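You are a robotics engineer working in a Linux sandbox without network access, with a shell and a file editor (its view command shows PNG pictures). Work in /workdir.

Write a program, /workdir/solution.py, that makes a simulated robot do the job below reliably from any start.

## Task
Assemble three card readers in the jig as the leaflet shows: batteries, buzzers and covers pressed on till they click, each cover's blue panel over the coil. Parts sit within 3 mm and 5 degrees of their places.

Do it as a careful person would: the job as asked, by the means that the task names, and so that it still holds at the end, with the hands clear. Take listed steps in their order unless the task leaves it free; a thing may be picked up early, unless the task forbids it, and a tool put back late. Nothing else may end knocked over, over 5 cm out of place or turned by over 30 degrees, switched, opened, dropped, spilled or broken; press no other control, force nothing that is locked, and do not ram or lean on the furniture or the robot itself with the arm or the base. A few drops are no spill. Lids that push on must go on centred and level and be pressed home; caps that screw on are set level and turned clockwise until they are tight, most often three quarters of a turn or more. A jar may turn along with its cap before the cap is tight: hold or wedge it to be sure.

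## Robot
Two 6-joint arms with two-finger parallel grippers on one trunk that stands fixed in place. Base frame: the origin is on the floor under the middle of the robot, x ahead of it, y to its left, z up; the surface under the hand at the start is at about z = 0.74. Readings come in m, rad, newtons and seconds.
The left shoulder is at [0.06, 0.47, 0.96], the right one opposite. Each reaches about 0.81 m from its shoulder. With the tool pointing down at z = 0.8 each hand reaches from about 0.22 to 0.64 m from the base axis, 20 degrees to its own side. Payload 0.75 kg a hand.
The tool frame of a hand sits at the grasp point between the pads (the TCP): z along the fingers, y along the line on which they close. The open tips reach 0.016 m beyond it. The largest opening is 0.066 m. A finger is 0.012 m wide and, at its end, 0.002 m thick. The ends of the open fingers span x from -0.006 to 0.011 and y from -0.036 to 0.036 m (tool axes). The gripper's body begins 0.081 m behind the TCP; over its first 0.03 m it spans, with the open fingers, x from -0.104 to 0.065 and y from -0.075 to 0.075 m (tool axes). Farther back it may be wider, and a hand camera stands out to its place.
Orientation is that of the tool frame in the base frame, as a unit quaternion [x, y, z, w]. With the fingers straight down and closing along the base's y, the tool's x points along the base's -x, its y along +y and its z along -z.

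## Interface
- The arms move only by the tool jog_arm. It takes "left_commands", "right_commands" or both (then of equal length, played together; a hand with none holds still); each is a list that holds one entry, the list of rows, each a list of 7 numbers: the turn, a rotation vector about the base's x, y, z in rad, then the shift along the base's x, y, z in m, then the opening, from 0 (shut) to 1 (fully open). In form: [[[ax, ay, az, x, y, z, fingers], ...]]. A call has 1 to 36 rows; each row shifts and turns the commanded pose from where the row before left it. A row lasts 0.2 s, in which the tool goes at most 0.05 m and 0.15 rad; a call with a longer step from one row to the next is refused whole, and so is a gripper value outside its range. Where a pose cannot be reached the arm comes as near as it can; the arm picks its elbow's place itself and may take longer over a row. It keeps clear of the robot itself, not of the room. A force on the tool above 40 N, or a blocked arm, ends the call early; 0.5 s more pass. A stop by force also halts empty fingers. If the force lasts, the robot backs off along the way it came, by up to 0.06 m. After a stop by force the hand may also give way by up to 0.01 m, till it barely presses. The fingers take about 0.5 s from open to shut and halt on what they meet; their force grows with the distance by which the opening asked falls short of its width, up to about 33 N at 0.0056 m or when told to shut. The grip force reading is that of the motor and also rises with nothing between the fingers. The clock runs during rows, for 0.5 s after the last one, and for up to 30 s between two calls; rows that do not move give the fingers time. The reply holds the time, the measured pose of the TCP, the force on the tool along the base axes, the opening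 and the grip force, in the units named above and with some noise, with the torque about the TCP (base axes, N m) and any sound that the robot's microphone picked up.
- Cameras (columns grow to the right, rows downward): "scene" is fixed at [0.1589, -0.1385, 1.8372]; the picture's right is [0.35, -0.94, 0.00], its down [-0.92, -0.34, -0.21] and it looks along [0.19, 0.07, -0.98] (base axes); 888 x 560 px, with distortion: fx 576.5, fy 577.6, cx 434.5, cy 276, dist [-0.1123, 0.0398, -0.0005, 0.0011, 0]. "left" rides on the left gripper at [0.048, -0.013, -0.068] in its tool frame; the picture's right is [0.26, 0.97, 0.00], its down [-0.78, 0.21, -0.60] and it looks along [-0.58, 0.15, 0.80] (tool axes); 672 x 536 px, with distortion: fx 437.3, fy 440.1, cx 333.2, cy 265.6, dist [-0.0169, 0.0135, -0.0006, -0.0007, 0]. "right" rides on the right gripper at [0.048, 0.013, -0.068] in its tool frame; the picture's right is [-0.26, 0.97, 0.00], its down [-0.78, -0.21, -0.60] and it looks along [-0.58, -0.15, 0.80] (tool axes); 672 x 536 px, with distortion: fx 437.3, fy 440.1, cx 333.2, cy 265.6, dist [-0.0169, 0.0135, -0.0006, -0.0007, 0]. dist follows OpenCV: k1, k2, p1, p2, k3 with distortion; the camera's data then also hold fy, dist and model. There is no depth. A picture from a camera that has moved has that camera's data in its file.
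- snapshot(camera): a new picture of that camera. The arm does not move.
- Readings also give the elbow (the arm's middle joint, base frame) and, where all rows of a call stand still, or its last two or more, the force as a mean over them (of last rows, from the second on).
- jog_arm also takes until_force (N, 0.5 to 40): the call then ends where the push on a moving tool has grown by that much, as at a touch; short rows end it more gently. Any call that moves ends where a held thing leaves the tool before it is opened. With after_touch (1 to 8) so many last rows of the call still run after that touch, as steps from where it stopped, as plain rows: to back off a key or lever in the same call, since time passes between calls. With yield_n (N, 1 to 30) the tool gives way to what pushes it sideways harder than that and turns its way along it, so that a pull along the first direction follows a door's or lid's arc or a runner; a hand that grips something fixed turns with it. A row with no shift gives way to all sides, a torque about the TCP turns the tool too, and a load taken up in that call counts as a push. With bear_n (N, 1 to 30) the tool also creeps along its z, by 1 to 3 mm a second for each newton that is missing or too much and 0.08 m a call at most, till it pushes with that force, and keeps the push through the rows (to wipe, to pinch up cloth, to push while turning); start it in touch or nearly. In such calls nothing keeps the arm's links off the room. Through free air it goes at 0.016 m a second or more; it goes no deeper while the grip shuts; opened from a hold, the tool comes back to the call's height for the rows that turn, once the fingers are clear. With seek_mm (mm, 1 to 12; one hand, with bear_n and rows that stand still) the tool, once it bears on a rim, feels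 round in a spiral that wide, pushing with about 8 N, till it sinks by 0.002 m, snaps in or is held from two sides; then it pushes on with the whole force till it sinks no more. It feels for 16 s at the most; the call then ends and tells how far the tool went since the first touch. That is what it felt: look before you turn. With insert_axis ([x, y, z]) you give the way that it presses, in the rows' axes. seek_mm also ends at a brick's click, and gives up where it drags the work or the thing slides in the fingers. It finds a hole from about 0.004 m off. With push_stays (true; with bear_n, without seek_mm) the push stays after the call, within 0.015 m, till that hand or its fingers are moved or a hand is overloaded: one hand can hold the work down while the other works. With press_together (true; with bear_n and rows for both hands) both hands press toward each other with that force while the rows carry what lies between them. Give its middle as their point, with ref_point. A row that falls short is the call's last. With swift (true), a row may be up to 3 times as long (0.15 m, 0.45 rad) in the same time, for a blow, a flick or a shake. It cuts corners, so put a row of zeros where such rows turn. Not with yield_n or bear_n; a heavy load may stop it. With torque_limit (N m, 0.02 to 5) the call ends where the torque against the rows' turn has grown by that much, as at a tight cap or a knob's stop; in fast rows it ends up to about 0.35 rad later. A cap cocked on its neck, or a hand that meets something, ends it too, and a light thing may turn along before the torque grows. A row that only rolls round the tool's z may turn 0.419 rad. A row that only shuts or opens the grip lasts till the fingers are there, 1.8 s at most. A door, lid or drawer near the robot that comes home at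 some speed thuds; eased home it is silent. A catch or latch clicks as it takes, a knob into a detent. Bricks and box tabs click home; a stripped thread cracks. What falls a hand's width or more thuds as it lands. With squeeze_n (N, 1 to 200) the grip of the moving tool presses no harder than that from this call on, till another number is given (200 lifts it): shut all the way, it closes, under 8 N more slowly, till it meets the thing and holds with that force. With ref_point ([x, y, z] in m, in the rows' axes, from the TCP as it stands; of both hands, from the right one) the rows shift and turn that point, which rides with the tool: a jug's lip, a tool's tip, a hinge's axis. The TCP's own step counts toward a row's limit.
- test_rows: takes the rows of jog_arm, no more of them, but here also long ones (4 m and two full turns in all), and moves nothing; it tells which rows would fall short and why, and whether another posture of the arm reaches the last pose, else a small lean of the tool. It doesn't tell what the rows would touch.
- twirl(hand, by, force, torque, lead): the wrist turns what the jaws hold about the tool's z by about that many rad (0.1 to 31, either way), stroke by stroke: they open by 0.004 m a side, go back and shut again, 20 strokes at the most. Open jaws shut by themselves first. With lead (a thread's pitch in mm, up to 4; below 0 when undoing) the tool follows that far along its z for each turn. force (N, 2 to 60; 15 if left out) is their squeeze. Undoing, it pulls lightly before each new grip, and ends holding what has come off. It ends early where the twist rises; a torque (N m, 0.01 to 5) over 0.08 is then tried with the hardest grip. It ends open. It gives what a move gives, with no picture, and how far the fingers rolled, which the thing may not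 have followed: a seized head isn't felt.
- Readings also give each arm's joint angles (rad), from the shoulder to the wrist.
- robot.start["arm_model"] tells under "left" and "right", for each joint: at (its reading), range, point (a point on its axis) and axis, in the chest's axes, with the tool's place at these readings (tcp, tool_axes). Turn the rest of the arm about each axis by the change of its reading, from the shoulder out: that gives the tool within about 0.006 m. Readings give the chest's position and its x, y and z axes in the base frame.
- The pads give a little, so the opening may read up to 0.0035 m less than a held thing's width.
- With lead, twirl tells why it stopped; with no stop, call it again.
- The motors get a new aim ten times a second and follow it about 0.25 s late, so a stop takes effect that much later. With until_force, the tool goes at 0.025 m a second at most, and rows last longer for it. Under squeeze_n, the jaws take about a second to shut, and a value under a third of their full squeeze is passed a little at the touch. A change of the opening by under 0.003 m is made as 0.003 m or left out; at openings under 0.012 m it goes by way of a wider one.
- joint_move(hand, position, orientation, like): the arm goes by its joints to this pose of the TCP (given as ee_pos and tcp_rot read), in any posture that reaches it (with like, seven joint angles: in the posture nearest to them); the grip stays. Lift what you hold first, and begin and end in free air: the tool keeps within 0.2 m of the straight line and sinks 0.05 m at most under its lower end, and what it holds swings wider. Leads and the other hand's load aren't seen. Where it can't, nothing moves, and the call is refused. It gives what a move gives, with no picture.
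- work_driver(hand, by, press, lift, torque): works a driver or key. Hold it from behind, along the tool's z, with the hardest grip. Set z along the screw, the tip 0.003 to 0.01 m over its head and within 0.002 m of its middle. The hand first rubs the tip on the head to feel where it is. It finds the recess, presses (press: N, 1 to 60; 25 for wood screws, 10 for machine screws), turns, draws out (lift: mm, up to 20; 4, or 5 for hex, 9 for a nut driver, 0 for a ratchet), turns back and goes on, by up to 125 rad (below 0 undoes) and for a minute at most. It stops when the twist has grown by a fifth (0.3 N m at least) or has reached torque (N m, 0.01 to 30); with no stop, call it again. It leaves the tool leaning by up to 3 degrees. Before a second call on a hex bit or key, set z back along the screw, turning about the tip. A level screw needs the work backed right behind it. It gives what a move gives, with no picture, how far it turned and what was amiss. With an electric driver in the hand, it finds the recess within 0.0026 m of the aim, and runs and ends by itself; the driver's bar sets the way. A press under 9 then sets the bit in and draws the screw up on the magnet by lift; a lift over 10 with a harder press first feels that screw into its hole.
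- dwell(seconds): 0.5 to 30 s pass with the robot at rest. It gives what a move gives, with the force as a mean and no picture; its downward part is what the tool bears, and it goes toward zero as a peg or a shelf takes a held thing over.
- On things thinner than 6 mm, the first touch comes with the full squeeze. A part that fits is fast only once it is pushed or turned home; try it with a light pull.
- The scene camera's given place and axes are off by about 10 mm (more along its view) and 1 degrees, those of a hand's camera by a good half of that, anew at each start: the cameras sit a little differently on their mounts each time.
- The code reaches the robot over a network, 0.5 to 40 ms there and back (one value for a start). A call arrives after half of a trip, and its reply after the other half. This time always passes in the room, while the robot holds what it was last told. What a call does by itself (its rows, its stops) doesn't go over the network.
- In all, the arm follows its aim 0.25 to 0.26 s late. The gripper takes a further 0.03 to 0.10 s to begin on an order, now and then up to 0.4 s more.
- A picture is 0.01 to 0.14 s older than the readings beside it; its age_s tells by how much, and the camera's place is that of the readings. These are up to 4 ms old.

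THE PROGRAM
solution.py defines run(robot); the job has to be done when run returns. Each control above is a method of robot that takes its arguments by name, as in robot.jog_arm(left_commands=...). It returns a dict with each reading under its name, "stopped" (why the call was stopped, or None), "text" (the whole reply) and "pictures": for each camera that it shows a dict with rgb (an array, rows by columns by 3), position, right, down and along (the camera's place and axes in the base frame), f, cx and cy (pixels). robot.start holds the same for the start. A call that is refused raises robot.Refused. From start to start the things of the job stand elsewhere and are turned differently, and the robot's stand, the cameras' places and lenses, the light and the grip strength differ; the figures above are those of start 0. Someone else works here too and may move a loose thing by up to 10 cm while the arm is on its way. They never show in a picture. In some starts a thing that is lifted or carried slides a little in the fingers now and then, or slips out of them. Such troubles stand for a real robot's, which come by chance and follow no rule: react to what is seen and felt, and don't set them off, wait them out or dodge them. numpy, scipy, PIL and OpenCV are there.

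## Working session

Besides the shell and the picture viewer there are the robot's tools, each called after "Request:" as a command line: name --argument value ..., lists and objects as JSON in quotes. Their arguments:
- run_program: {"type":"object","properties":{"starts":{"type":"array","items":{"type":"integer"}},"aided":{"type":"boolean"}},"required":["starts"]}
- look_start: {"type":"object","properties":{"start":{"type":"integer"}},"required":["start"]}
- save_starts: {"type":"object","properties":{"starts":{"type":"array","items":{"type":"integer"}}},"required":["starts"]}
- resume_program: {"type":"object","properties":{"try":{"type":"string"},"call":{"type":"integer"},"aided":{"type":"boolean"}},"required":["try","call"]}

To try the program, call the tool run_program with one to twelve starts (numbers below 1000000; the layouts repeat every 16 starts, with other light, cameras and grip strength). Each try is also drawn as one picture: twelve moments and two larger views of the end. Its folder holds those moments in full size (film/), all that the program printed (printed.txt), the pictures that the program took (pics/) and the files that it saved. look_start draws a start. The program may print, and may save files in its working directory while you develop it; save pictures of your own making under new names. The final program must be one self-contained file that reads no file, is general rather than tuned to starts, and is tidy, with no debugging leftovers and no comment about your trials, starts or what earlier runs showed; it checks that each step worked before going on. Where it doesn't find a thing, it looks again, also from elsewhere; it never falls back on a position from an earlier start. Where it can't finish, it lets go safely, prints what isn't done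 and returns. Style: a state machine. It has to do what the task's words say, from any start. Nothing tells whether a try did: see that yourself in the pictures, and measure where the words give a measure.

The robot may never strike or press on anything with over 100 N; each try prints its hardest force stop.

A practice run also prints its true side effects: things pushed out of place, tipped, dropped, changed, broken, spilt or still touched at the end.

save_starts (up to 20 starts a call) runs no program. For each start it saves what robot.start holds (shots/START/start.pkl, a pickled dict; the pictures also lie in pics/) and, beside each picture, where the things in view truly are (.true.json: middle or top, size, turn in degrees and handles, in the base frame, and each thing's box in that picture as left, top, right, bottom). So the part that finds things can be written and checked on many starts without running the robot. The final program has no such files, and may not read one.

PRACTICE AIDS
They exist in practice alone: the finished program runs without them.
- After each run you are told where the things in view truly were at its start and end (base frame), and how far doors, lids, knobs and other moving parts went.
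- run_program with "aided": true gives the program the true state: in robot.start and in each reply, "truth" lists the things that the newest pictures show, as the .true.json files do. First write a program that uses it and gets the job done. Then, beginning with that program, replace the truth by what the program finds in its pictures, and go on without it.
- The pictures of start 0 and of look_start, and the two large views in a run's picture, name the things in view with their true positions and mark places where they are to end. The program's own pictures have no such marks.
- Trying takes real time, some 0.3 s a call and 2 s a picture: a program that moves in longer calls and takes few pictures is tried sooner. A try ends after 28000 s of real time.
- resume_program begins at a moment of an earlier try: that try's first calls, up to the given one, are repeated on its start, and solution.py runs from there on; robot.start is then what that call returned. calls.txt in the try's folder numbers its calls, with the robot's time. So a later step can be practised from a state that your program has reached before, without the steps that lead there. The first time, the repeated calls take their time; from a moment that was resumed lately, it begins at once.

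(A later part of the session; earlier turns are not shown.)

```bash
cd /workdir && ls && wc -l src/*.py && cat build.py
```

```text
build.py
dev
pics
pl
runs
shots
solution.py
src
start0
v
   100 src/a_geo.py
   123 src/b_shape.py
    89 src/c_parts.py
   137 src/d_view.py
    60 src/e_kin.py
   132 src/f_find.py
   196 src/g_fit.py
   271 src/h_arm.py
   264 src/i_world.py
   419 src/j_plan.py
   388 src/k_job.py
  2179 total
import glob,sys,re,pickle,base64,zlib
src=''.join(open(f).read() for f in sorted(glob.glob('/workdir/src/*.py')))
if 'final' not in sys.argv:
    job=src[src.index('    # States'):]
    names=[n for n in re.findall(r'    def (\w+)\(self\):',job)]
    src+='\nSTATES_DEV=%r\nRESUME=None\n'%names+open('/workdir/dev/rec.py').read()
    for a in sys.argv[1:]:
        if a.startswith('resume='):
            run,n,state=a[7:].split(':'); d=pickle.load(open(f'/workdir/runs/{run}/log.pkl','rb'))
            e=[e for e in d['log'] if e['n']==int(n)][0]
            src+='\nRESUME=(%r,%r,%r)\n'%(base64.b64encode(zlib.compress(e['dump'])),int(n)-1,state)
        else: src+='\n'+open(a).read()
open('/workdir/solution.py','w').write(src)
compile(src,'s','exec'); print('built',len(src.splitlines()),'lines')
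```

```bash
cd /workdir && cat src/k_job.py
```

```text
# ----------------------------------------------------------------- the job

CLICKING = ('battery', 'buzzer', 'cover')
SEAT_PLACES = {'board': (0, 22, 12.2), 'battery': (-12.5, -30.1, 8.9), 'buzzer': (12.5, -32.05, 8.9),
               'cover': (0, 0, 8.9)}
RIMS = {'chassis': 6 * MM, 'board': 5.8 * MM, 'battery': 5 * MM, 'buzzer': 5.2 * MM, 'cover': 9.1 * MM}
PRESS_FORCES = {'chassis': (6,), 'board': (6,), 'battery': (4, 7, 10, 13, 16, 2, 8, 12, 16),
                'buzzer': (4, 7, 10, 13, 16, 2, 8, 12, 16), 'cover': (7, 12, 16, 20, 24)}
MOST_PRESSES, MOST_SEARCHES, MOST_TROUBLES = 3, 5, 25


class Seat:
    """The place of one part: a nest of the jig, or a place in that nest's chassis."""

    def __init__(self, world, kind, nest, chassis=None):
        self.world, self.kind, self.nest, self.chassis = world, kind, nest, chassis
        place = SEAT_PLACES[kind] if chassis else ((nest - 1) * NEST_PITCH, 0, PAD_TOP)
        self.place, self.part, self.done = frame(np.array(place) * MM), None, False
        self.presses, self.misses = 0, 0

    def __str__(self):
        return f'the {self.kind} of reader {self.nest + 1}'

    @property
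    def base(self):
        return self.chassis.part if self.chassis else self.world.jig

    @property
    def pose(self):
        return self.base.pose @ self.place

    def like(self, pose):
        """Of the poses at which a part sits here, the one nearest to this pose."""
        yaw = yaw_of(inv(self.pose) @ pose)
        return self.pose @ frame(rotation=rot_z(yaw - wrap(yaw, 2 * np.pi / SYMMETRY[self.kind])))

    def offset(self, pose):
        """How far a part at this pose is from its place: sideways, in height, in tilt and in turn."""
        six = six_of(inv(self.like(pose)) @ pose)
        return norm(six[:2]), six[2], norm(six[3:5]), abs(six[5]) * (self.kind != 'buzzer')


class Job:
    """The state machine. Each state is a method that returns the next one."""

    def __init__(self, robot):
        self.robot, self.world = robot, World(robot)
        self.planner = Planner(self.world)
        nests = [Seat(self.world, 'chassis', nest) for nest in range(READERS)]
        self.seats = nests + [Seat(self.world, kind, nest.nest, nest) for kind in ORDER[1:] for nest in nests]
        self.move, self.searches, self.troubles = None, 0, 0

    def run(self):
        state = self.survey
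        while state:
            try:
                state = state()
            except Trouble as trouble:
                print(f'{state.__name__}: {trouble}')
                self.troubles += 1
                state = self.recover if self.troubles < MOST_TROUBLES + 3 else self.report

    # Getting about

    def go(self, arm, goal):
        if not arm.in_step:
            arm.sync()
        arm.parked = False
        arm.follow(self.planner.route(arm, goal), rest=2)

    def park(self, arm):
        if not arm.parked:
            self.go(arm, frame([0.28, 0.47 * arm.side, 0.97], hand_down()))
            arm.parked = True

    def travel(self, arm, goal):
        for other in self.world.arms:
            if other is not arm:
                self.park(other)
        self.go(arm, goal)

    def rise(self, arm, height=HOVER):
        arm.line(shifted(arm.pose, height * UP), rest=2)

    def look_round(self):
        arm, pose = self.planner.lookout()
        arm.grip = 1.0
        self.travel(arm, pose)
        self.world.look(arm).review().discover()

    def look_holding(self, place):
        """Checks the held part and the things round a place."""
        arm = self.move.arm
        if arm.width < self.move.grasp.width / 2:
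            raise Trouble(f'the {arm.held.kind} left the fingers')
        sight = self.world.look(arm)
        if not sight.check_hold():
            raise Trouble(f'the {arm.held.kind} has turned in the fingers')
        return sight.review(place[:3, 3], 0.08)

    def let_go(self, pose, spread, parent=None):
        arm = self.move.arm
        arm.open(self.planner.release_opening(arm, self.move.grasp.width))
        arm.held.put(pose, spread, parent)
        arm.held = None
        self.rise(arm)

    def touch(self, arm, part):
        """Sets the shut fingertips on top of a part. Returns the point of the tool that touches."""
        tool, point = self.planner.press_tool(arm, part)
        if tool is None:
            raise Trouble(f'no room to press on the {part.kind}')
        arm.grip = 0.0
        self.travel(arm, shifted(tool, 20 * MM * UP))
        arm.open(0)
        arm.line_up(tool, point, MM, 5 * MM)
        arm.lower(shifted(tool, -5 * MM * UP), point, 2 * MM, 5 * MM)
        return point

    # States

    def survey(self):
        world = self.world
        for arm in world.arms:
            Sight(world, arm, self.robot.start['pictures'][arm.name]).review().discover()
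        for number in range(12):
            if number < 4 or not world.jig or world.missing():
                self.look_round()
        return self.choose

    def find_leaflet(self):
        """The lines printed on the leaflet look like its edges, so its ends are found from the bare bench."""
        world = self.world
        for end in (1, -1, 1, -1):
            shifts = world.leaflet_shifts()
            if np.ptp(shifts) > 0.045:
                world.wonder(carry(world.behind_jig(shifts.mean()), [0.23 * end, -0.03, 0]), 0.04)
                self.look_round()
        world.leaflet.put(world.behind_jig(world.leaflet_shifts().mean()), spread_of((12, 14, 0.5), (0.7, 0.2, 3)))
        return self.choose

    def choose(self):
        world, waiting = self.world, [seat for seat in self.seats if not seat.done]
        if not waiting or self.troubles >= MOST_TROUBLES:
            return self.finish
        if world.jig and world.leaflet.doubt > LEAFLET_FOUND:
            return self.find_leaflet
        kind = waiting[0].kind
        parts = world.loose(kind)
        if world.jig and not world.missing():
            self.searches = 0
        elif self.searches < MOST_SEARCHES or not parts or not world.jig:
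            return self.search
        astray = [part for part in parts if part.pose[2, 3] > TABLE_Z + FOAM_HEIGHT + 4 * MM]
        self.move = self.planner.next_move(astray or parts, [seat for seat in waiting if seat.kind == kind])
        if self.move is None:
            self.look_round()
            raise Trouble(f'no way to bring a {kind} to its place')
        if self.move.grasp is None:
            return self.drag
        return self.preview if self.move.seat and kind in ('chassis', 'cover') else self.approach

    def search(self):
        self.searches += 1
        self.troubles += self.searches > MOST_SEARCHES
        self.look_round()
        return self.choose

    def drag(self):
        arm, part = self.move.arm, self.move.part
        arm.grip, expected = 1.0, part.middle
        self.troubles += 1
        self.travel(arm, shifted(self.planner.press_tool(arm, part)[0], HOVER * UP))
        if part not in self.world.look(arm).review(expected, 0.1).seen:
            return self.choose
        point = self.touch(arm, part)
        start, shift = arm.pose, (self.move.spot[:3, 3] - part.pose[:3, 3]) * [1, 1, 0]
        for share in np.linspace(0, 1, 6):
            arm.lean(arm.solve(shifted(start, share * shift)), point, -3 * UP)
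        self.world.forget(part)
        self.rise(arm)
        arm.open(WIDEST)
        self.world.look(arm).discover(expected, 0.15)
        return self.choose

    def preview(self):
        """A large part in the hand hides its seat, so the empty hand looks there first."""
        arm, part, grasp, seat = self.move.arm, self.move.part, self.move.grasp, self.move.seat
        tool = self.planner.seat_tool(arm, seat, grasp.held, grasp.width, [part])
        if tool is None:
            raise Trouble(f'something is in the way of {seat}')
        arm.grip = 1.0
        self.travel(arm, shifted(tool, HOVER * UP))
        self.world.look(arm).review(seat.pose[:3, 3], 0.08)
        return self.approach if part in self.world.things else self.choose

    def approach(self):
        arm, part, grasp = self.move.arm, self.move.part, self.move.grasp
        arm.grip = min(1.0, (grasp.width + 12 * MM) / WIDEST)
        self.travel(arm, shifted(self.move.tool, HOVER * UP))
        expected = part.middle
        sight = self.world.look(arm).review(expected, 0.1)
        if part not in sight.seen and part in self.world.things:
            self.world.forget(part)
        sight.discover(expected, 0.13)
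        if part not in sight.seen:
            self.troubles += 0.5
            return self.choose
        opening = self.planner.opening(self.move.tool, grasp.width, [part])
        if opening is None or not arm.reaches(self.move.tool, 0.05):
            self.troubles += 0.25
            return self.choose
        arm.open(opening)
        return self.grip

    def grip(self):
        arm, part, grasp = self.move.arm, self.move.part, self.move.grasp
        top = part.shape.high[2] - carry(grasp.pose, finger_points(grasp.width))[:, 2].min()
        part.failures += 1
        arm.line_up(shifted(self.move.tool, top * UP), TIP, 2 * MM, 6 * MM)
        if not self.world.look(arm).measure(part, NUDGED):
            raise Trouble(f'the {part.kind} is not under the hand')
        arm.line_up(shifted(self.move.tool, top * UP), TIP, MM)
        if arm.lower(self.move.tool, TIP, 4 * MM, top / 2) > 2.5 * MM:
            raise Trouble(f'the fingers do not get down beside the {part.kind}')
        arm.open(0)
        if not -4.5 * MM < arm.width - grasp.width < 2 * MM:
            raise Trouble(f'the fingers did not close on the {part.kind}')
        hold = frame((inv(arm.pose) @ part.pose)[:3, 3] * [1, 0, 1], inv(self.move.turn @ grasp.held)[:3, :3])
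        part.put(arm.pose @ hold, between_fingers(hold, GRIPPED), arm)
        part.failures -= 1
        arm.held, arm.hold_picture = part, None
        self.rise(arm)
        self.look_holding(part.pose)
        return self.bring

    def bring(self):
        move = self.move
        arm, hold, width = move.arm, inv(move.part.value), move.grasp.width
        if move.seat:
            tool = self.planner.seat_tool(arm, move.seat, hold, width)
        else:
            tool = self.planner.best_tool(arm, move.part.kind, move.spot, hold,
                                          lambda tool: self.planner.opening(tool, width, [move.part]))
        if tool is None or self.troubles >= MOST_TROUBLES:
            return self.put_aside
        move.lie = move.seat and inv(move.seat.pose) @ tool @ move.part.value
        self.travel(arm, shifted(tool, HOVER * UP))
        return self.insert if move.seat else self.set_down

    def put_aside(self):
        move = self.move
        move.part.failures += 1
        self.troubles += 0.5
        move.seat, move.spot = None, self.planner.spot_for(move.arm, move.grasp.width)
        if move.spot is None:
            raise Trouble(f'no room for the {move.part.kind} on the bench')
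        self.travel(move.arm, shifted(move.spot @ inv(move.part.value), HOVER * UP))
        return self.set_down

    def set_down(self):
        arm, part, spot = self.move.arm, self.move.part, self.move.spot
        self.look_holding(spot).discover(spot[:3, 3], 0.13)
        tool = self.planner.best_tool(arm, part.kind, spot, inv(part.value),
                                      lambda tool: self.planner.opening(tool, self.move.grasp.width, [part]))
        if tool is None or self.planner.gap(carry(spot, hull_points(part.shape))) < 2 * MM:
            return self.put_aside
        point = part.value[:3, 3]
        arm.line_up(tool, point, 2 * MM, 5 * MM)
        if arm.lower(shifted(tool, -2 * MM * UP), point, 2 * MM) > 9 * MM:
            self.world.bare[norm(self.world.cells - spot[:2, 3]) < part.shape.radius] = False
            self.rise(arm)
            return self.put_aside
        lying = frame([*part.pose[:2, 3], TABLE_Z], rot_z(yaw_of(part.pose)))
        self.let_go(lying, spread_of((3, 3, 0.3), (0.2, 0.2, 4)))
        self.world.look(arm).review(lying[:3, 3], 0.1)
        return self.choose

    def insert(self):
        arm, part, seat = self.move.arm, self.move.part, self.move.seat
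        rim, lie, width, arm.clicked = RIMS[part.kind], self.move.lie, self.move.grasp.width, False

        def goal(height):
            return shifted(seat.pose @ lie @ inv(part.value), height * UP)

        for _ in range(3):
            for tolerance, lead in ((1.5 * MM, 6.5 * MM), (0.6 * MM, 4 * MM)):
                self.look_holding(seat.pose)
                if not arm.reaches(goal(0), 0.015) or not self.planner.fits_seat(goal(0), width, (), -MM):
                    self.troubles += 0.25
                    return self.bring
                arm.line_up(goal(rim), part.value[:3, 3], tolerance, lead)
            if arm.lower(goal(-1.5 * MM), part.value[:3, 3], 2 * MM, rim + 1.5 * MM) < 4.6 * MM:
                if part.kind in ('battery', 'buzzer'):
                    arm.push_home(part.value[:3, 3], (7, 11, 14, 17))
                break
            self.look_holding(seat.pose)
            side, height, _, _ = seat.offset(part.pose)
            if side < 2.5 * MM and height - lie[2, 3] < 3.2 * MM:
                break
            seat.misses += 1
            if seat.misses % 3:
                self.rise(arm, 12 * MM)
        seat.part, seat.presses = part, 0
        self.let_go(seat.like(part.pose), spread_of(1.5, 2.5), seat.base)
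        self.world.belief.loosen(seat.base, spread_of((0.3, 0.3, 0.1), (0.1, 0.1, 0.3)) * (seat.chassis is not None))
        return self.inspect

    def inspect(self):
        arm, seat = self.move.arm, self.move.seat
        part = seat.part
        for attempt in range(3):
            sight = self.world.look(arm)
            sight.measure(seat.base)
            if sight.measure(part, spread_of(5, 10)) or arm.clicked:
                break
            self.go(arm, shifted(arm.pose @ frame([-0.015, 0.02 * (-1) ** attempt, 0]), 0.02 * UP))
        else:
            seat.part = None
            self.world.forget(part)
            raise Trouble(f'{seat} does not show in its place')
        sight.review(seat.pose[:3, 3], 0.08)
        side, height, tilt, turn = seat.offset(part.pose)
        near = side < 2.5 * MM and turn < 4.5 * DEG
        if arm.clicked if part.kind in CLICKING else near and height < 1.8 * MM and tilt < 4 * DEG:
            seat.done = True
            return self.choose
        if near and seat.presses < MOST_PRESSES:
            return self.press
        seat.part = None
        part.put(part.pose, spread_of(1, 2))
        raise Trouble(f'{seat} does not sit in its place')

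    def press(self):
        arm, seat = self.move.arm, self.move.seat
        part, arm.clicked = seat.part, False
        seat.presses += 1
        point = self.touch(arm, part)
        if carry(inv(seat.pose) @ arm.pose, point)[2] < PRESS_POINTS[part.kind][2] * MM + 4.5 * MM:
            arm.push_home(point, PRESS_FORCES[part.kind])
        self.rise(arm)
        if arm.clicked:
            part.put(seat.like(part.pose), spread_of(0.5, 0.5), seat.base)
        else:
            self.world.belief.loosen(part, spread_of(1.5, 2.5))
        arm.open(WIDEST)
        return self.inspect

    def recover(self):
        """Gets the hand into free air, finds out what it holds and takes up the work from there."""
        for arm in self.world.arms:
            if not arm.parked:
                self.planner.setbacks.append((arm, arm.pose))
            if not arm.parked and arm.pose[2, 3] < TABLE_Z + 0.09:
                if not arm.held:
                    arm.open(max(arm.width + 4 * MM, arm.grip * WIDEST))
                arm.in_step = False
                arm.jog([np.r_[0, 0, 0, 0.012 * UP]] * 4)
            if not arm.in_step:
                arm.sync()
        if self.move is None:
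            return self.choose
        arm, seat = self.move.arm, self.move.seat
        if arm.held and arm.width > self.move.grasp.width / 2:
            return self.put_aside
        if arm.held:
            self.world.forget(arm.held)
            arm.held = None
        arm.open(WIDEST)
        if seat and seat.part and not seat.done:
            return self.inspect
        self.world.look(arm).review().discover()
        return self.choose

    def finish(self):
        for arm in self.world.arms:
            self.park(arm)
        return self.report

    def report(self):
        missing = [str(seat) for seat in self.seats if not seat.done]
        print('Not done: ' + ', '.join(missing) if missing else 'All three card readers are assembled.')


def run(robot):
    Job(robot).run()
```

```bash
cd /workdir && cat src/a_geo.py src/b_shape.py src/c_parts.py src/d_view.py
```

```text
import cv2
import numpy as np
from scipy.spatial import ConvexHull
from scipy.spatial.transform import Rotation

MM = 0.001
DEG = np.pi / 180
TABLE_Z = 0.74
UP = np.array([0.0, 0.0, 1.0])


# ---------------------------------------------------------------- geometry

def spin(vector):
    return cv2.Rodrigues(np.array(vector, float))[0]


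def rot_x(angle):
    return spin([angle, 0, 0])


def rot_y(angle):
    return spin([0, angle, 0])


def rot_z(angle):
    return spin([0, 0, angle])


def turn_of(matrix):
    return Rotation.from_matrix(matrix[:3, :3]).as_rotvec()


def frame(position=(0, 0, 0), rotation=None):
    pose = np.eye(4)
    pose[:3, 3] = position
    if rotation is not None:
        pose[:3, :3] = rotation
    return pose


def adjoint(pose):
    """Takes a small step (shift, turn) from the pose's own frame to its parent's."""
    rotation = pose[:3, :3]
    return np.block([[rotation, np.cross(pose[:3, 3], rotation.T).T], [np.zeros((3, 3)), rotation]])


def inv(pose):
    return frame(-pose[:3, :3].T @ pose[:3, 3], pose[:3, :3].T)


def carry(pose, points):
    return np.asarray(points) @ pose[:3, :3].T + pose[:3, 3]


def step(six):
    return frame(six[:3], spin(six[3:]))


def six_of(pose):
    return np.r_[pose[:3, 3], turn_of(pose)]


def pose_error(pose, goal):
    """The shift and the turn, in the parent's axes, that take a pose to a goal."""
    return np.r_[goal[:3, 3] - pose[:3, 3], turn_of(goal[:3, :3] @ pose[:3, :3].T)]


def shifted(pose, shift):
    return frame(pose[:3, 3] + shift, pose[:3, :3])


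def levelled(pose):
    return frame(pose[:3, 3], rot_z(yaw_of(pose)))


def spread_of(shift, turn):
    """Six standard deviations from millimetres and degrees, each given as one number or three."""
    return np.r_[np.broadcast_to(shift, 3) * MM, np.broadcast_to(turn, 3) * DEG]


def yaw_of(pose):
    return np.arctan2(pose[1, 0] - pose[0, 1], pose[0, 0] + pose[1, 1])


def tilt_of(pose):
    return np.arccos(np.clip(pose[2, 2], -1, 1))


def wrap(angle, period=2 * np.pi):
    return (angle + period / 2) % period - period / 2


def norm(vector):
    return np.linalg.norm(vector, axis=-1)


def unit(vector):
    return vector / np.maximum(norm(vector), 1e-12)[..., None]


# ------------------------------------------------------------------ shapes

PAINTS = {
    'table': (170, 142, 118), 'grey': (152, 152, 158), 'gold': (175, 140, 60), 'white': (225, 222, 220),
    'navy': (62, 80, 135), 'blue': (72, 115, 180), 'sky': (115, 175, 222), 'yellow': (215, 190, 45),
    'green': (155, 170, 110), 'pale': (185, 192, 165), 'black': (48, 46, 48), 'finger': (48, 46, 46),
    'mat': (48, 45, 58), 'shade': (120, 120, 126),
}
PAINT_INDEX = {name: i for i, name in enumerate(PAINTS)}
PAINT_RGB = np.array(list(PAINTS.values()), float)


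def rect(x0, x1, y0, y1):
    return np.array([[x0, y0], [x1, y0], [x1, y1], [x0, y1]], float)


def rounded(x0, x1, y0, y1, radius, steps=4):
    centres = rect(x0 + radius, x1 - radius, y0 + radius, y1 - radius)
    angles = np.pi * (1 + np.arange(4)[:, None] / 2 + np.linspace(0, 0.5, steps + 1))
    return (centres[:, None] + radius * np.stack([np.cos(angles), np.sin(angles)], -1)).reshape(-1, 2)


def circle(x, y, radius, steps=24):
    angles = np.arange(steps) * 2 * np.pi / steps
    return np.c_[x + radius * np.cos(angles), y + radius * np.sin(angles)]


class Shape:
    """A union of convex prisms, given in mm, with the edges that a camera can see."""

    def __init__(self):
        self.planes, self.paints, self.edges, self.sides, self.corners = [], [], [], [], []

    def prism(self, paint, outline, z0, z1, top=None, edges=True, flat=False):
        count = len(outline)
        low = np.c_[outline, np.full(count, z0)] * MM
        high = np.c_[outline if top is None else top, np.full(count, z1)] * MM
        low_next, high_next = np.roll(low, -1, 0), np.roll(high, -1, 0)
        walls = unit(np.cross(low_next - low + high_next - high, high - low))
        self.planes.append(np.vstack([np.c_[walls, (walls * low).sum(1)], [*UP, z1 * MM], [*-UP, -z0 * MM]]))
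        self.paints.append(PAINT_INDEX[paint])
        self.corners.append(np.vstack([low, high]))
        if edges:
            ups = np.tile(UP, (count, 1))
            self.edges.append(np.stack([high, high_next], 1))
            self.sides.append(np.stack([walls, ups], 1))
            if not flat:
                self.edges += [np.stack([low, low_next], 1), np.stack([low, high], 1)]
                self.sides += [np.stack([walls, -ups], 1), np.stack([walls, np.roll(walls, 1, 0)], 1)]
        return self

    def box(self, paint, x0, x1, y0, y1, z0, z1):
        return self.prism(paint, rect(*sorted((x0, x1)), *sorted((y0, y1))), z0, z1)

    def wall(self, paint, x0, x1, y0, y1, z0, z1, slope, cuts):
        """A box whose top `slope` mm are drawn in by `cuts` on its four sides."""
        outer = np.array([x0, x1, y0, y1], float)
        inner = outer + np.array(cuts) * np.sign([x1 - x0, x0 - x1, y1 - y0, y0 - y1])
        outlines = [rect(*sorted(o[:2]), *sorted(o[2:])) for o in (outer, inner)]
        return self.prism(paint, outlines[0], z0, z1 - slope).prism(paint, outlines[0], z1 - slope, z1, outlines[1])

    def mark(self, paint, outline, z):
        return self.prism(paint, outline, z - 0.02, z + 0.03, flat=True)

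    def done(self):
        self.starts = np.cumsum([0] + [len(p) for p in self.planes[:-1]])
        self.solid_of = np.repeat(np.arange(len(self.planes)), [len(p) for p in self.planes])
        self.planes = np.vstack(self.planes).astype(np.float32)
        self.paints = np.array(self.paints)
        self.edges, self.sides = np.vstack(self.edges), np.vstack(self.sides)
        corners = np.vstack(self.corners)
        self.low, self.high = corners.min(0), corners.max(0)
        self.middle, self.radius = (self.low + self.high) / 2, norm(self.high - self.low) / 2
        return self

    def distance(self, points, enough=0.02):
        """The least distance of some points from the shape, below zero inside it; never too great."""
        outside = norm(points - np.clip(points, self.low, self.high))
        near = points[outside < enough]
        if len(near) == 0:
            return outside.min()
        heights = self.planes[:, :3] @ near.T - self.planes[:, 3:]
        return min(np.maximum.reduceat(heights, self.starts).min(), enough)

    def cast(self, origin, rays):
        """Depth, paint and normal of the first hit of each ray; the depth is infinite at a miss."""
        depth, paint, normal = np.full(len(rays), np.inf), np.zeros(len(rays), int), np.zeros((len(rays), 3))
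        with np.errstate(divide='ignore', invalid='ignore'):
            a, b = (self.low - origin) / rays, (self.high - origin) / rays
            near = np.flatnonzero(np.minimum(a, b).max(1) <= np.maximum(a, b).min(1))
            if len(near) == 0:
                return depth, paint, normal
            rate = self.planes[:, :3] @ rays[near].T.astype(np.float32)
            reach = (self.planes[:, 3] - self.planes[:, :3] @ origin).astype(np.float32)[:, None] / rate
        entering = np.where(rate < 0, reach, np.float32(-9))
        leaving = np.where(rate >= 0, reach, np.float32(9))
        ends = np.r_[self.starts[1:], len(self.planes)]
        enter = np.array([entering[a:b].max(0) for a, b in zip(self.starts, ends)])
        leave = np.array([leaving[a:b].min(0) for a, b in zip(self.starts, ends)])
        enter[~((enter <= leave) & (leave > 0))] = np.inf
        solid = enter.argmin(0)
        entering[self.solid_of[:, None] != solid] = -99
        depth[near] = np.maximum(enter.min(0), 0)
        paint[near] = self.paints[solid]
        normal[near] = self.planes[entering.argmax(0), :3]
        return depth, paint, normal

    def outline(self, eye, spacing):
        """Edge numbers and fractions along them of points on the creases and silhouettes seen from `eye`."""
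        facing = np.einsum('esk,ek->es', self.sides, eye - self.edges.mean(1)) > 0
        crease = (self.sides[:, 0] * self.sides[:, 1]).sum(1) < np.cos(25 * DEG)
        shown = np.flatnonzero((facing[:, 0] != facing[:, 1]) | (facing.all(1) & crease))
        lengths = norm(self.edges[shown, 1] - self.edges[shown, 0])
        counts = np.diff(np.floor(np.r_[0, np.cumsum(lengths)] / spacing)).astype(int)
        edge = np.repeat(shown, counts)
        rank = np.arange(len(edge)) - np.repeat(np.cumsum(counts) - counts, counts)
        return edge, (rank + 0.5) / np.repeat(counts, counts)

    def along(self, edge, fraction):
        start, span = self.edges[edge, 0], self.edges[edge, 1] - self.edges[edge, 0]
        return start + fraction[:, None] * span, unit(span)


# Part frames: x to the right, y toward the coil end, z up from the underside; mm.

NEST_PITCH = 90
PAD_TOP = 17


def jig_shape():
    shape = Shape().wall('blue', -135, 135, -75, 75, 0, 12, 1, (1, 1, 1, 1))
    for x in (-NEST_PITCH, 0, NEST_PITCH):
        shape.box('white', x - 20, x + 20, -46, 46, 12, PAD_TOP)
        shape.wall('yellow', x - 5, x + 5, -61.9, -49.9, 12, 23, 2.5, (1.5,) * 4)
        for a in (-1, 1):
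            for b in (-1, 1):
                shape.wall('white', x + a * 27.6, x + a * 32.6, b * 40, b * 61.6, 12, 23, 2.8, (1.7,) * 4)
                shape.wall('white', x + a * 14, x + a * 32.6, b * 56.6, b * 61.6, 12, 23, 2.8, (1.7,) * 4)
    return shape.done()


def chassis_shape():
    shape, rim = Shape(), rounded(-27, 27, -56, 56, 4)
    shape.prism('grey', np.vstack([[[-27, -49], [27, -49]], rim[10:]]), 0.3, 8.9)
    shape.prism('grey', np.vstack([rim[:5], [[-6.1, -56], [-6.1, -49], [-27, -49]]]), 0.3, 8.9)
    shape.prism('grey', np.vstack([rim[5:10], [[27, -49], [6.1, -49], [6.1, -56]]]), 0.3, 8.9)
    shape.box('grey', -15.85, 15.85, -1.85, 45.9, 8.9, 11.9)
    tall, low = (8.9, 18, 1.7, (0.95,) * 4), (8.9, 13.9, 1.5, (0.72,) * 4)
    shape.wall('grey', -24.4, 24.4, 50.65, 53.4, *tall).wall('grey', -24.4, -21.65, 38, 53.4, *tall)
    shape.wall('grey', 11.65, 24.4, 34.65, 53.4, *tall)
    for k in (-1, 1):
        shape.wall('grey', k * 21.65, k * 24.4, -9.4, 2.85, *tall).wall('grey', k * 10.1, k * 24.4, -9.4, -6.65, *tall)
        shape.wall('grey', -12.5 + k * 9.6, -12.5 + k * 11.7, -48.8, -11.4, *low)
        shape.wall('grey', -24.2, -0.8, -30.1 + k * 16.6, -30.1 + k * 18.7, *low)
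        shape.wall('grey', k * 12.15, k * 24.4, -53.4, -50.4, 8.9, 14.4, 1.5, (0.9,) * 4)
        shape.mark('gold', rect(-15.5, -9.5, -32.1 + k * 11, -28.1 + k * 11), 8.9)
    shape.prism('grey', circle(12.5, -32.05, 10.85), 8.9, 14.1).mark('shade', circle(12.5, -32.05, 8.4), 14.1)
    return shape.done()


def board_shape():
    def oval(a, b):
        ring = circle(0, 0, 1)
        return np.sign(ring) * np.abs(ring) ** 0.78 * [a, b] + [-4.75, 14.35]

    shape = Shape()
    for paint, z0, z1 in (('black', 0, 2.6), ('green', 2.6, 4.4)):
        shape.box(paint, -21, 21, -28, 12, z0, z1).box(paint, -21, 11.05, 12, 28, z0, z1)
    shape.prism('black', oval(13.35, 10.25), 4.4, 10.3).mark('pale', oval(10.15, 7.1), 10.3)
    shape.box('black', -12.2, -3.45, -18.4, -9.5, 4.4, 6.2).box('black', 9.5, 16.45, -0.5, 4.5, 4.4, 5.7)
    return shape.box('black', 7.2, 12.9, -20.9, -16.9, 4.4, 5.8).done()


def battery_shape():
    body = rect(-9, 9, -16, 16)
    return Shape().prism('sky', rect(-7.8, 7.8, -14.8, 14.8), 0, 1.45, body).prism('sky', body, 1.45, 14).done()


def buzzer_shape():
    shape = Shape().prism('black', circle(0, 0, 7, 32), 0, 1.5, circle(0, 0, 8, 32))
    return shape.prism('black', circle(0, 0, 8, 32), 1.5, 14).mark('gold', circle(0, 0, 1.7, 12), 14).done()


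def cover_shape():
    shape = Shape().prism('white', rounded(-27, 27, -56, 56, 4), 0.2, 21)
    shape.mark('navy', rounded(-21.9, 21.9, 11.35, 51.2, 3.9), 21)
    for y in (-26, -30, -34, -38):
        shape.mark('black', rect(6.05, 19.05, y - 0.6, y + 0.6), 21)
    return shape.done()


def leaflet_shape():
    return Shape().prism('white', rect(-210, 210, -60, -55), 0.5, 295, rect(-210, 210, 19, 24)).done()


def finger_section(opening, back):
    """The outline of one finger, `back` mm behind its tip, in the tool's frame."""
    return rect(-1.53 - 0.36 * back, 8.5 + 0.2 * back, opening / 2 + 0.1 * back, opening / 2 + 1.67 + 0.43 * back)


def fingers_shape(opening):
    shape = Shape()
    for side in (1, -1):
        tip, middle, root = ((finger_section(opening / MM, back) * [1, side])[::side] for back in (0, 46, 66))
        shape.prism('finger', middle, -30, 16, tip).prism('finger', root, -50, -30, middle, edges=False)
    return shape.done()


SHAPES = {'jig': jig_shape(), 'leaflet': leaflet_shape(), 'chassis': chassis_shape(), 'board': board_shape(),
          'battery': battery_shape(), 'buzzer': buzzer_shape(), 'cover': cover_shape()}


# ------------------------------------------------------------------ vision

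CONTRAST = np.array([[0.33, 0.34, 0.33], [0.9, 0.0, -0.9], [-0.6, 1.2, -0.6]], np.float32)


class View:
    """A picture with its lens. `pose` is the camera's frame (right, down, along) in the base frame."""

    def __init__(self, picture):
        self.rgb = np.ascontiguousarray(picture['rgb'])
        self.size = np.array(self.rgb.shape[1::-1])
        self.focal = np.array([picture['f'], picture.get('fy', picture['f'])])
        self.centre = np.array([picture['cx'], picture['cy']])
        self.dist = np.array(picture.get('dist', np.zeros(5)), float)
        axes = np.array([picture['right'], picture['down'], picture['along']]).T
        self.given = frame(picture['position'], Rotation.from_matrix(axes).as_matrix())
        self.pose = self.given
        smooth = cv2.GaussianBlur(self.rgb.astype(np.float32), (0, 0), 0.7)
        self.tones = smooth @ CONTRAST.T * np.float32(130 / max(np.percentile(smooth[::4, ::4].mean(2), 70), 40))

    def pixels(self, points):
        """Pixels of points given in the camera's frame."""
        flat = np.clip(points[..., :2] / np.maximum(points[..., 2:], 1e-4), -1.3, 1.3)
        x, y = flat[..., 0], flat[..., 1]
        k1, k2, p1, p2, k3 = self.dist
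        r2 = x * x + y * y
        gain = 1 + r2 * (k1 + r2 * (k2 + r2 * k3))
        bent = np.stack([x * gain + 2 * p1 * x * y + p2 * (r2 + 2 * x * x),
                         y * gain + p1 * (r2 + 2 * y * y) + 2 * p2 * x * y], -1)
        return bent * self.focal + self.centre

    def rays(self, pixels):
        """Rays of unit depth through pixels, in the camera's frame."""
        lens = np.array([[self.focal[0], 0, self.centre[0]], [0, self.focal[1], self.centre[1]], [0, 0, 1]])
        flat = cv2.undistortPoints(np.array(pixels, float).reshape(-1, 1, 2), lens, self.dist)[:, 0]
        return np.c_[flat, np.ones(len(flat))]

    def inside(self, pixels, border=0):
        return ((pixels >= border) & (pixels <= self.size - 1 - border)).all(-1)

    def on_plane(self, pixels, z):
        rays = self.rays(pixels) @ self.pose[:3, :3].T
        return self.pose[:3, 3] + rays * ((z - self.pose[2, 3]) / np.minimum(rays[:, 2], -1e-3))[:, None]


def first_hits(scene, rays):
    """Casts camera rays into a scene: a list of (shape, its pose in the camera's frame)."""
    depth, paint = np.full(len(rays), np.inf), np.zeros(len(rays), int)
    normal, owner = np.zeros((len(rays), 3)), np.full(len(rays), -1)
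    for number, (shape, pose) in enumerate(scene):
        d, p, n = shape.cast(inv(pose)[:3, 3], rays @ pose[:3, :3])
        closer = d < depth
        depth[closer], paint[closer], owner[closer] = d[closer], p[closer], number
        normal[closer] = n[closer] @ pose[:3, :3].T
    return depth, paint, normal, owner


class Outline:
    """Points on the visible edges of one shape of a scene, with the change of tone expected across each."""

    def __init__(self, view, scene, number, pitch=6.0, margin=5.0):
        shape, pose = scene[number]
        eye = inv(pose)[:3, 3]
        distance = max(norm(np.clip(eye, shape.low, shape.high) - eye), 0.05)
        edge, fraction = shape.outline(eye, pitch * distance / view.focal[0])
        points, tangents = shape.along(edge, fraction)
        seen = carry(pose, points)
        keep = (seen[:, 2] > 0.015) & view.inside(view.pixels(seen), 4)
        edge, fraction, points, tangents, seen = (a[keep] for a in (edge, fraction, points, tangents, seen))
        across = np.c_[self.normals(view, pose, points, tangents) / view.focal, np.zeros(len(points))]
        rays = seen / seen[:, 2:]
        hits = first_hits(scene, np.vstack([rays - 0.6 * across, rays + 0.6 * across]))
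        depth, paint, normal, owner = (a.reshape(2, len(points), *a.shape[1:]) for a in hits)
        up = view.pose[2, :3]
        normal[owner < 0] = up
        tone = PAINT_RGB[paint] * (0.74 + 0.26 * (normal @ up))[..., None]
        with np.errstate(invalid='ignore'):
            drop = np.nan_to_num(depth - depth.min(0), posinf=1.0)
        tone *= np.where(drop > 0.002, 0.88, 1.0)[..., None]
        change = (tone[1] - tone[0]) @ CONTRAST.T
        slack = 0.0006 + 0.006 * seen[:, 2]
        keep = (depth.min(0) > seen[:, 2] - 2 * slack) & (norm(change) > 8)
        keep &= ((owner == number) & (np.abs(depth - seen[:, 2]) < 2 * slack)).any(0)
        others = [item for k, item in enumerate(scene) if k != number]
        if others and margin:
            for offset in ((1, 0), (-1, 0), (0, 1), (0, -1)):
                near = first_hits(others, rays[keep] + np.r_[margin * np.array(offset) / view.focal, 0])[0]
                keep[keep] = near > seen[keep, 2] - 0.004
        self.edge, self.fraction = edge[keep], fraction[keep]
        self.points, self.tangents, self.change = points[keep], tangents[keep], change[keep]
        self.open_air = (owner < 0).any(0)[keep]

    @staticmethod
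    def normals(view, pose, points, tangents):
        way = unit(view.pixels(carry(pose, points + 1e-4 * tangents)) - view.pixels(carry(pose, points)))
        return np.c_[way[:, 1], -way[:, 0]]

    def responses(self, view, pose, reach):
        """How well the picture shows each edge at whole pixel offsets across it."""
        pixels = view.pixels(carry(pose, self.points))
        normals = self.normals(view, pose, self.points, self.tangents)
        offsets = np.arange(-reach - 2, reach + 3)
        grid = pixels[:, None] + offsets[:, None] * normals[:, None]
        sideways = np.c_[-normals[:, 1], normals[:, 0]][:, None]
        profile = sum(cv2.remap(view.tones, (grid + k * sideways).astype(np.float32), None, cv2.INTER_LINEAR,
                                borderMode=cv2.BORDER_REPLICATE) for k in (-1.5, 0, 1.5)) / 3
        slope = (profile[:, 2:] - profile[:, :-2]) / 2
        agreement = (slope * unit(self.change)[:, None]).sum(-1)
        response = np.maximum(agreement, 0) * np.sqrt(np.maximum(agreement, 0) / (norm(slope) + 1e-6))
        return pixels, normals, response

    def match(self, view, pose, reach):
        """The nearest fitting edge of the picture for each point: pixels, normals and weights."""
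        if len(self.points) == 0:
            return np.zeros((0, 2)), np.zeros((0, 2)), np.zeros(0)
        pixels, normals, response = self.responses(view, pose, reach)
        before, here, after = response[:, :-2], response[:, 1:-1], response[:, 2:]
        offsets = np.arange(-reach, reach + 1)
        expected = np.clip(0.22 * norm(self.change), 4, 25)[:, None]
        merit = np.minimum(here / expected, 1 + 0.15 * here / expected) * ((here >= before) & (here > after))
        best = (merit * np.exp(-0.5 * (offsets / (0.8 * reach)) ** 2)).argmax(1)
        rows = np.arange(len(best))
        a, b, c = before[rows, best], here[rows, best], after[rows, best]
        offset = offsets[best] + np.clip(0.5 * (a - c) / np.minimum(a - 2 * b + c, -1e-6), -0.5, 0.5)
        weight = np.clip((b - 1.5) / 8, 0, 1) * np.clip(merit[rows, best] * 2 - 0.3, 0, 1)
        return pixels + offset[:, None] * normals, normals, weight


def edge_terms(view, pose, points, found, normals):
    """Distances in pixels from projected points to their edges, and their rates for a step in the shape's frame."""
    seen = carry(pose, points)
    miss = ((view.pixels(seen) - found) * normals).sum(1)
    pull = normals * view.focal / seen[:, 2:]
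    pull = np.c_[pull, -(pull * seen[:, :2]).sum(1) / seen[:, 2]] @ pose[:3, :3]
    return miss, np.c_[pull, np.cross(points, pull)]
```

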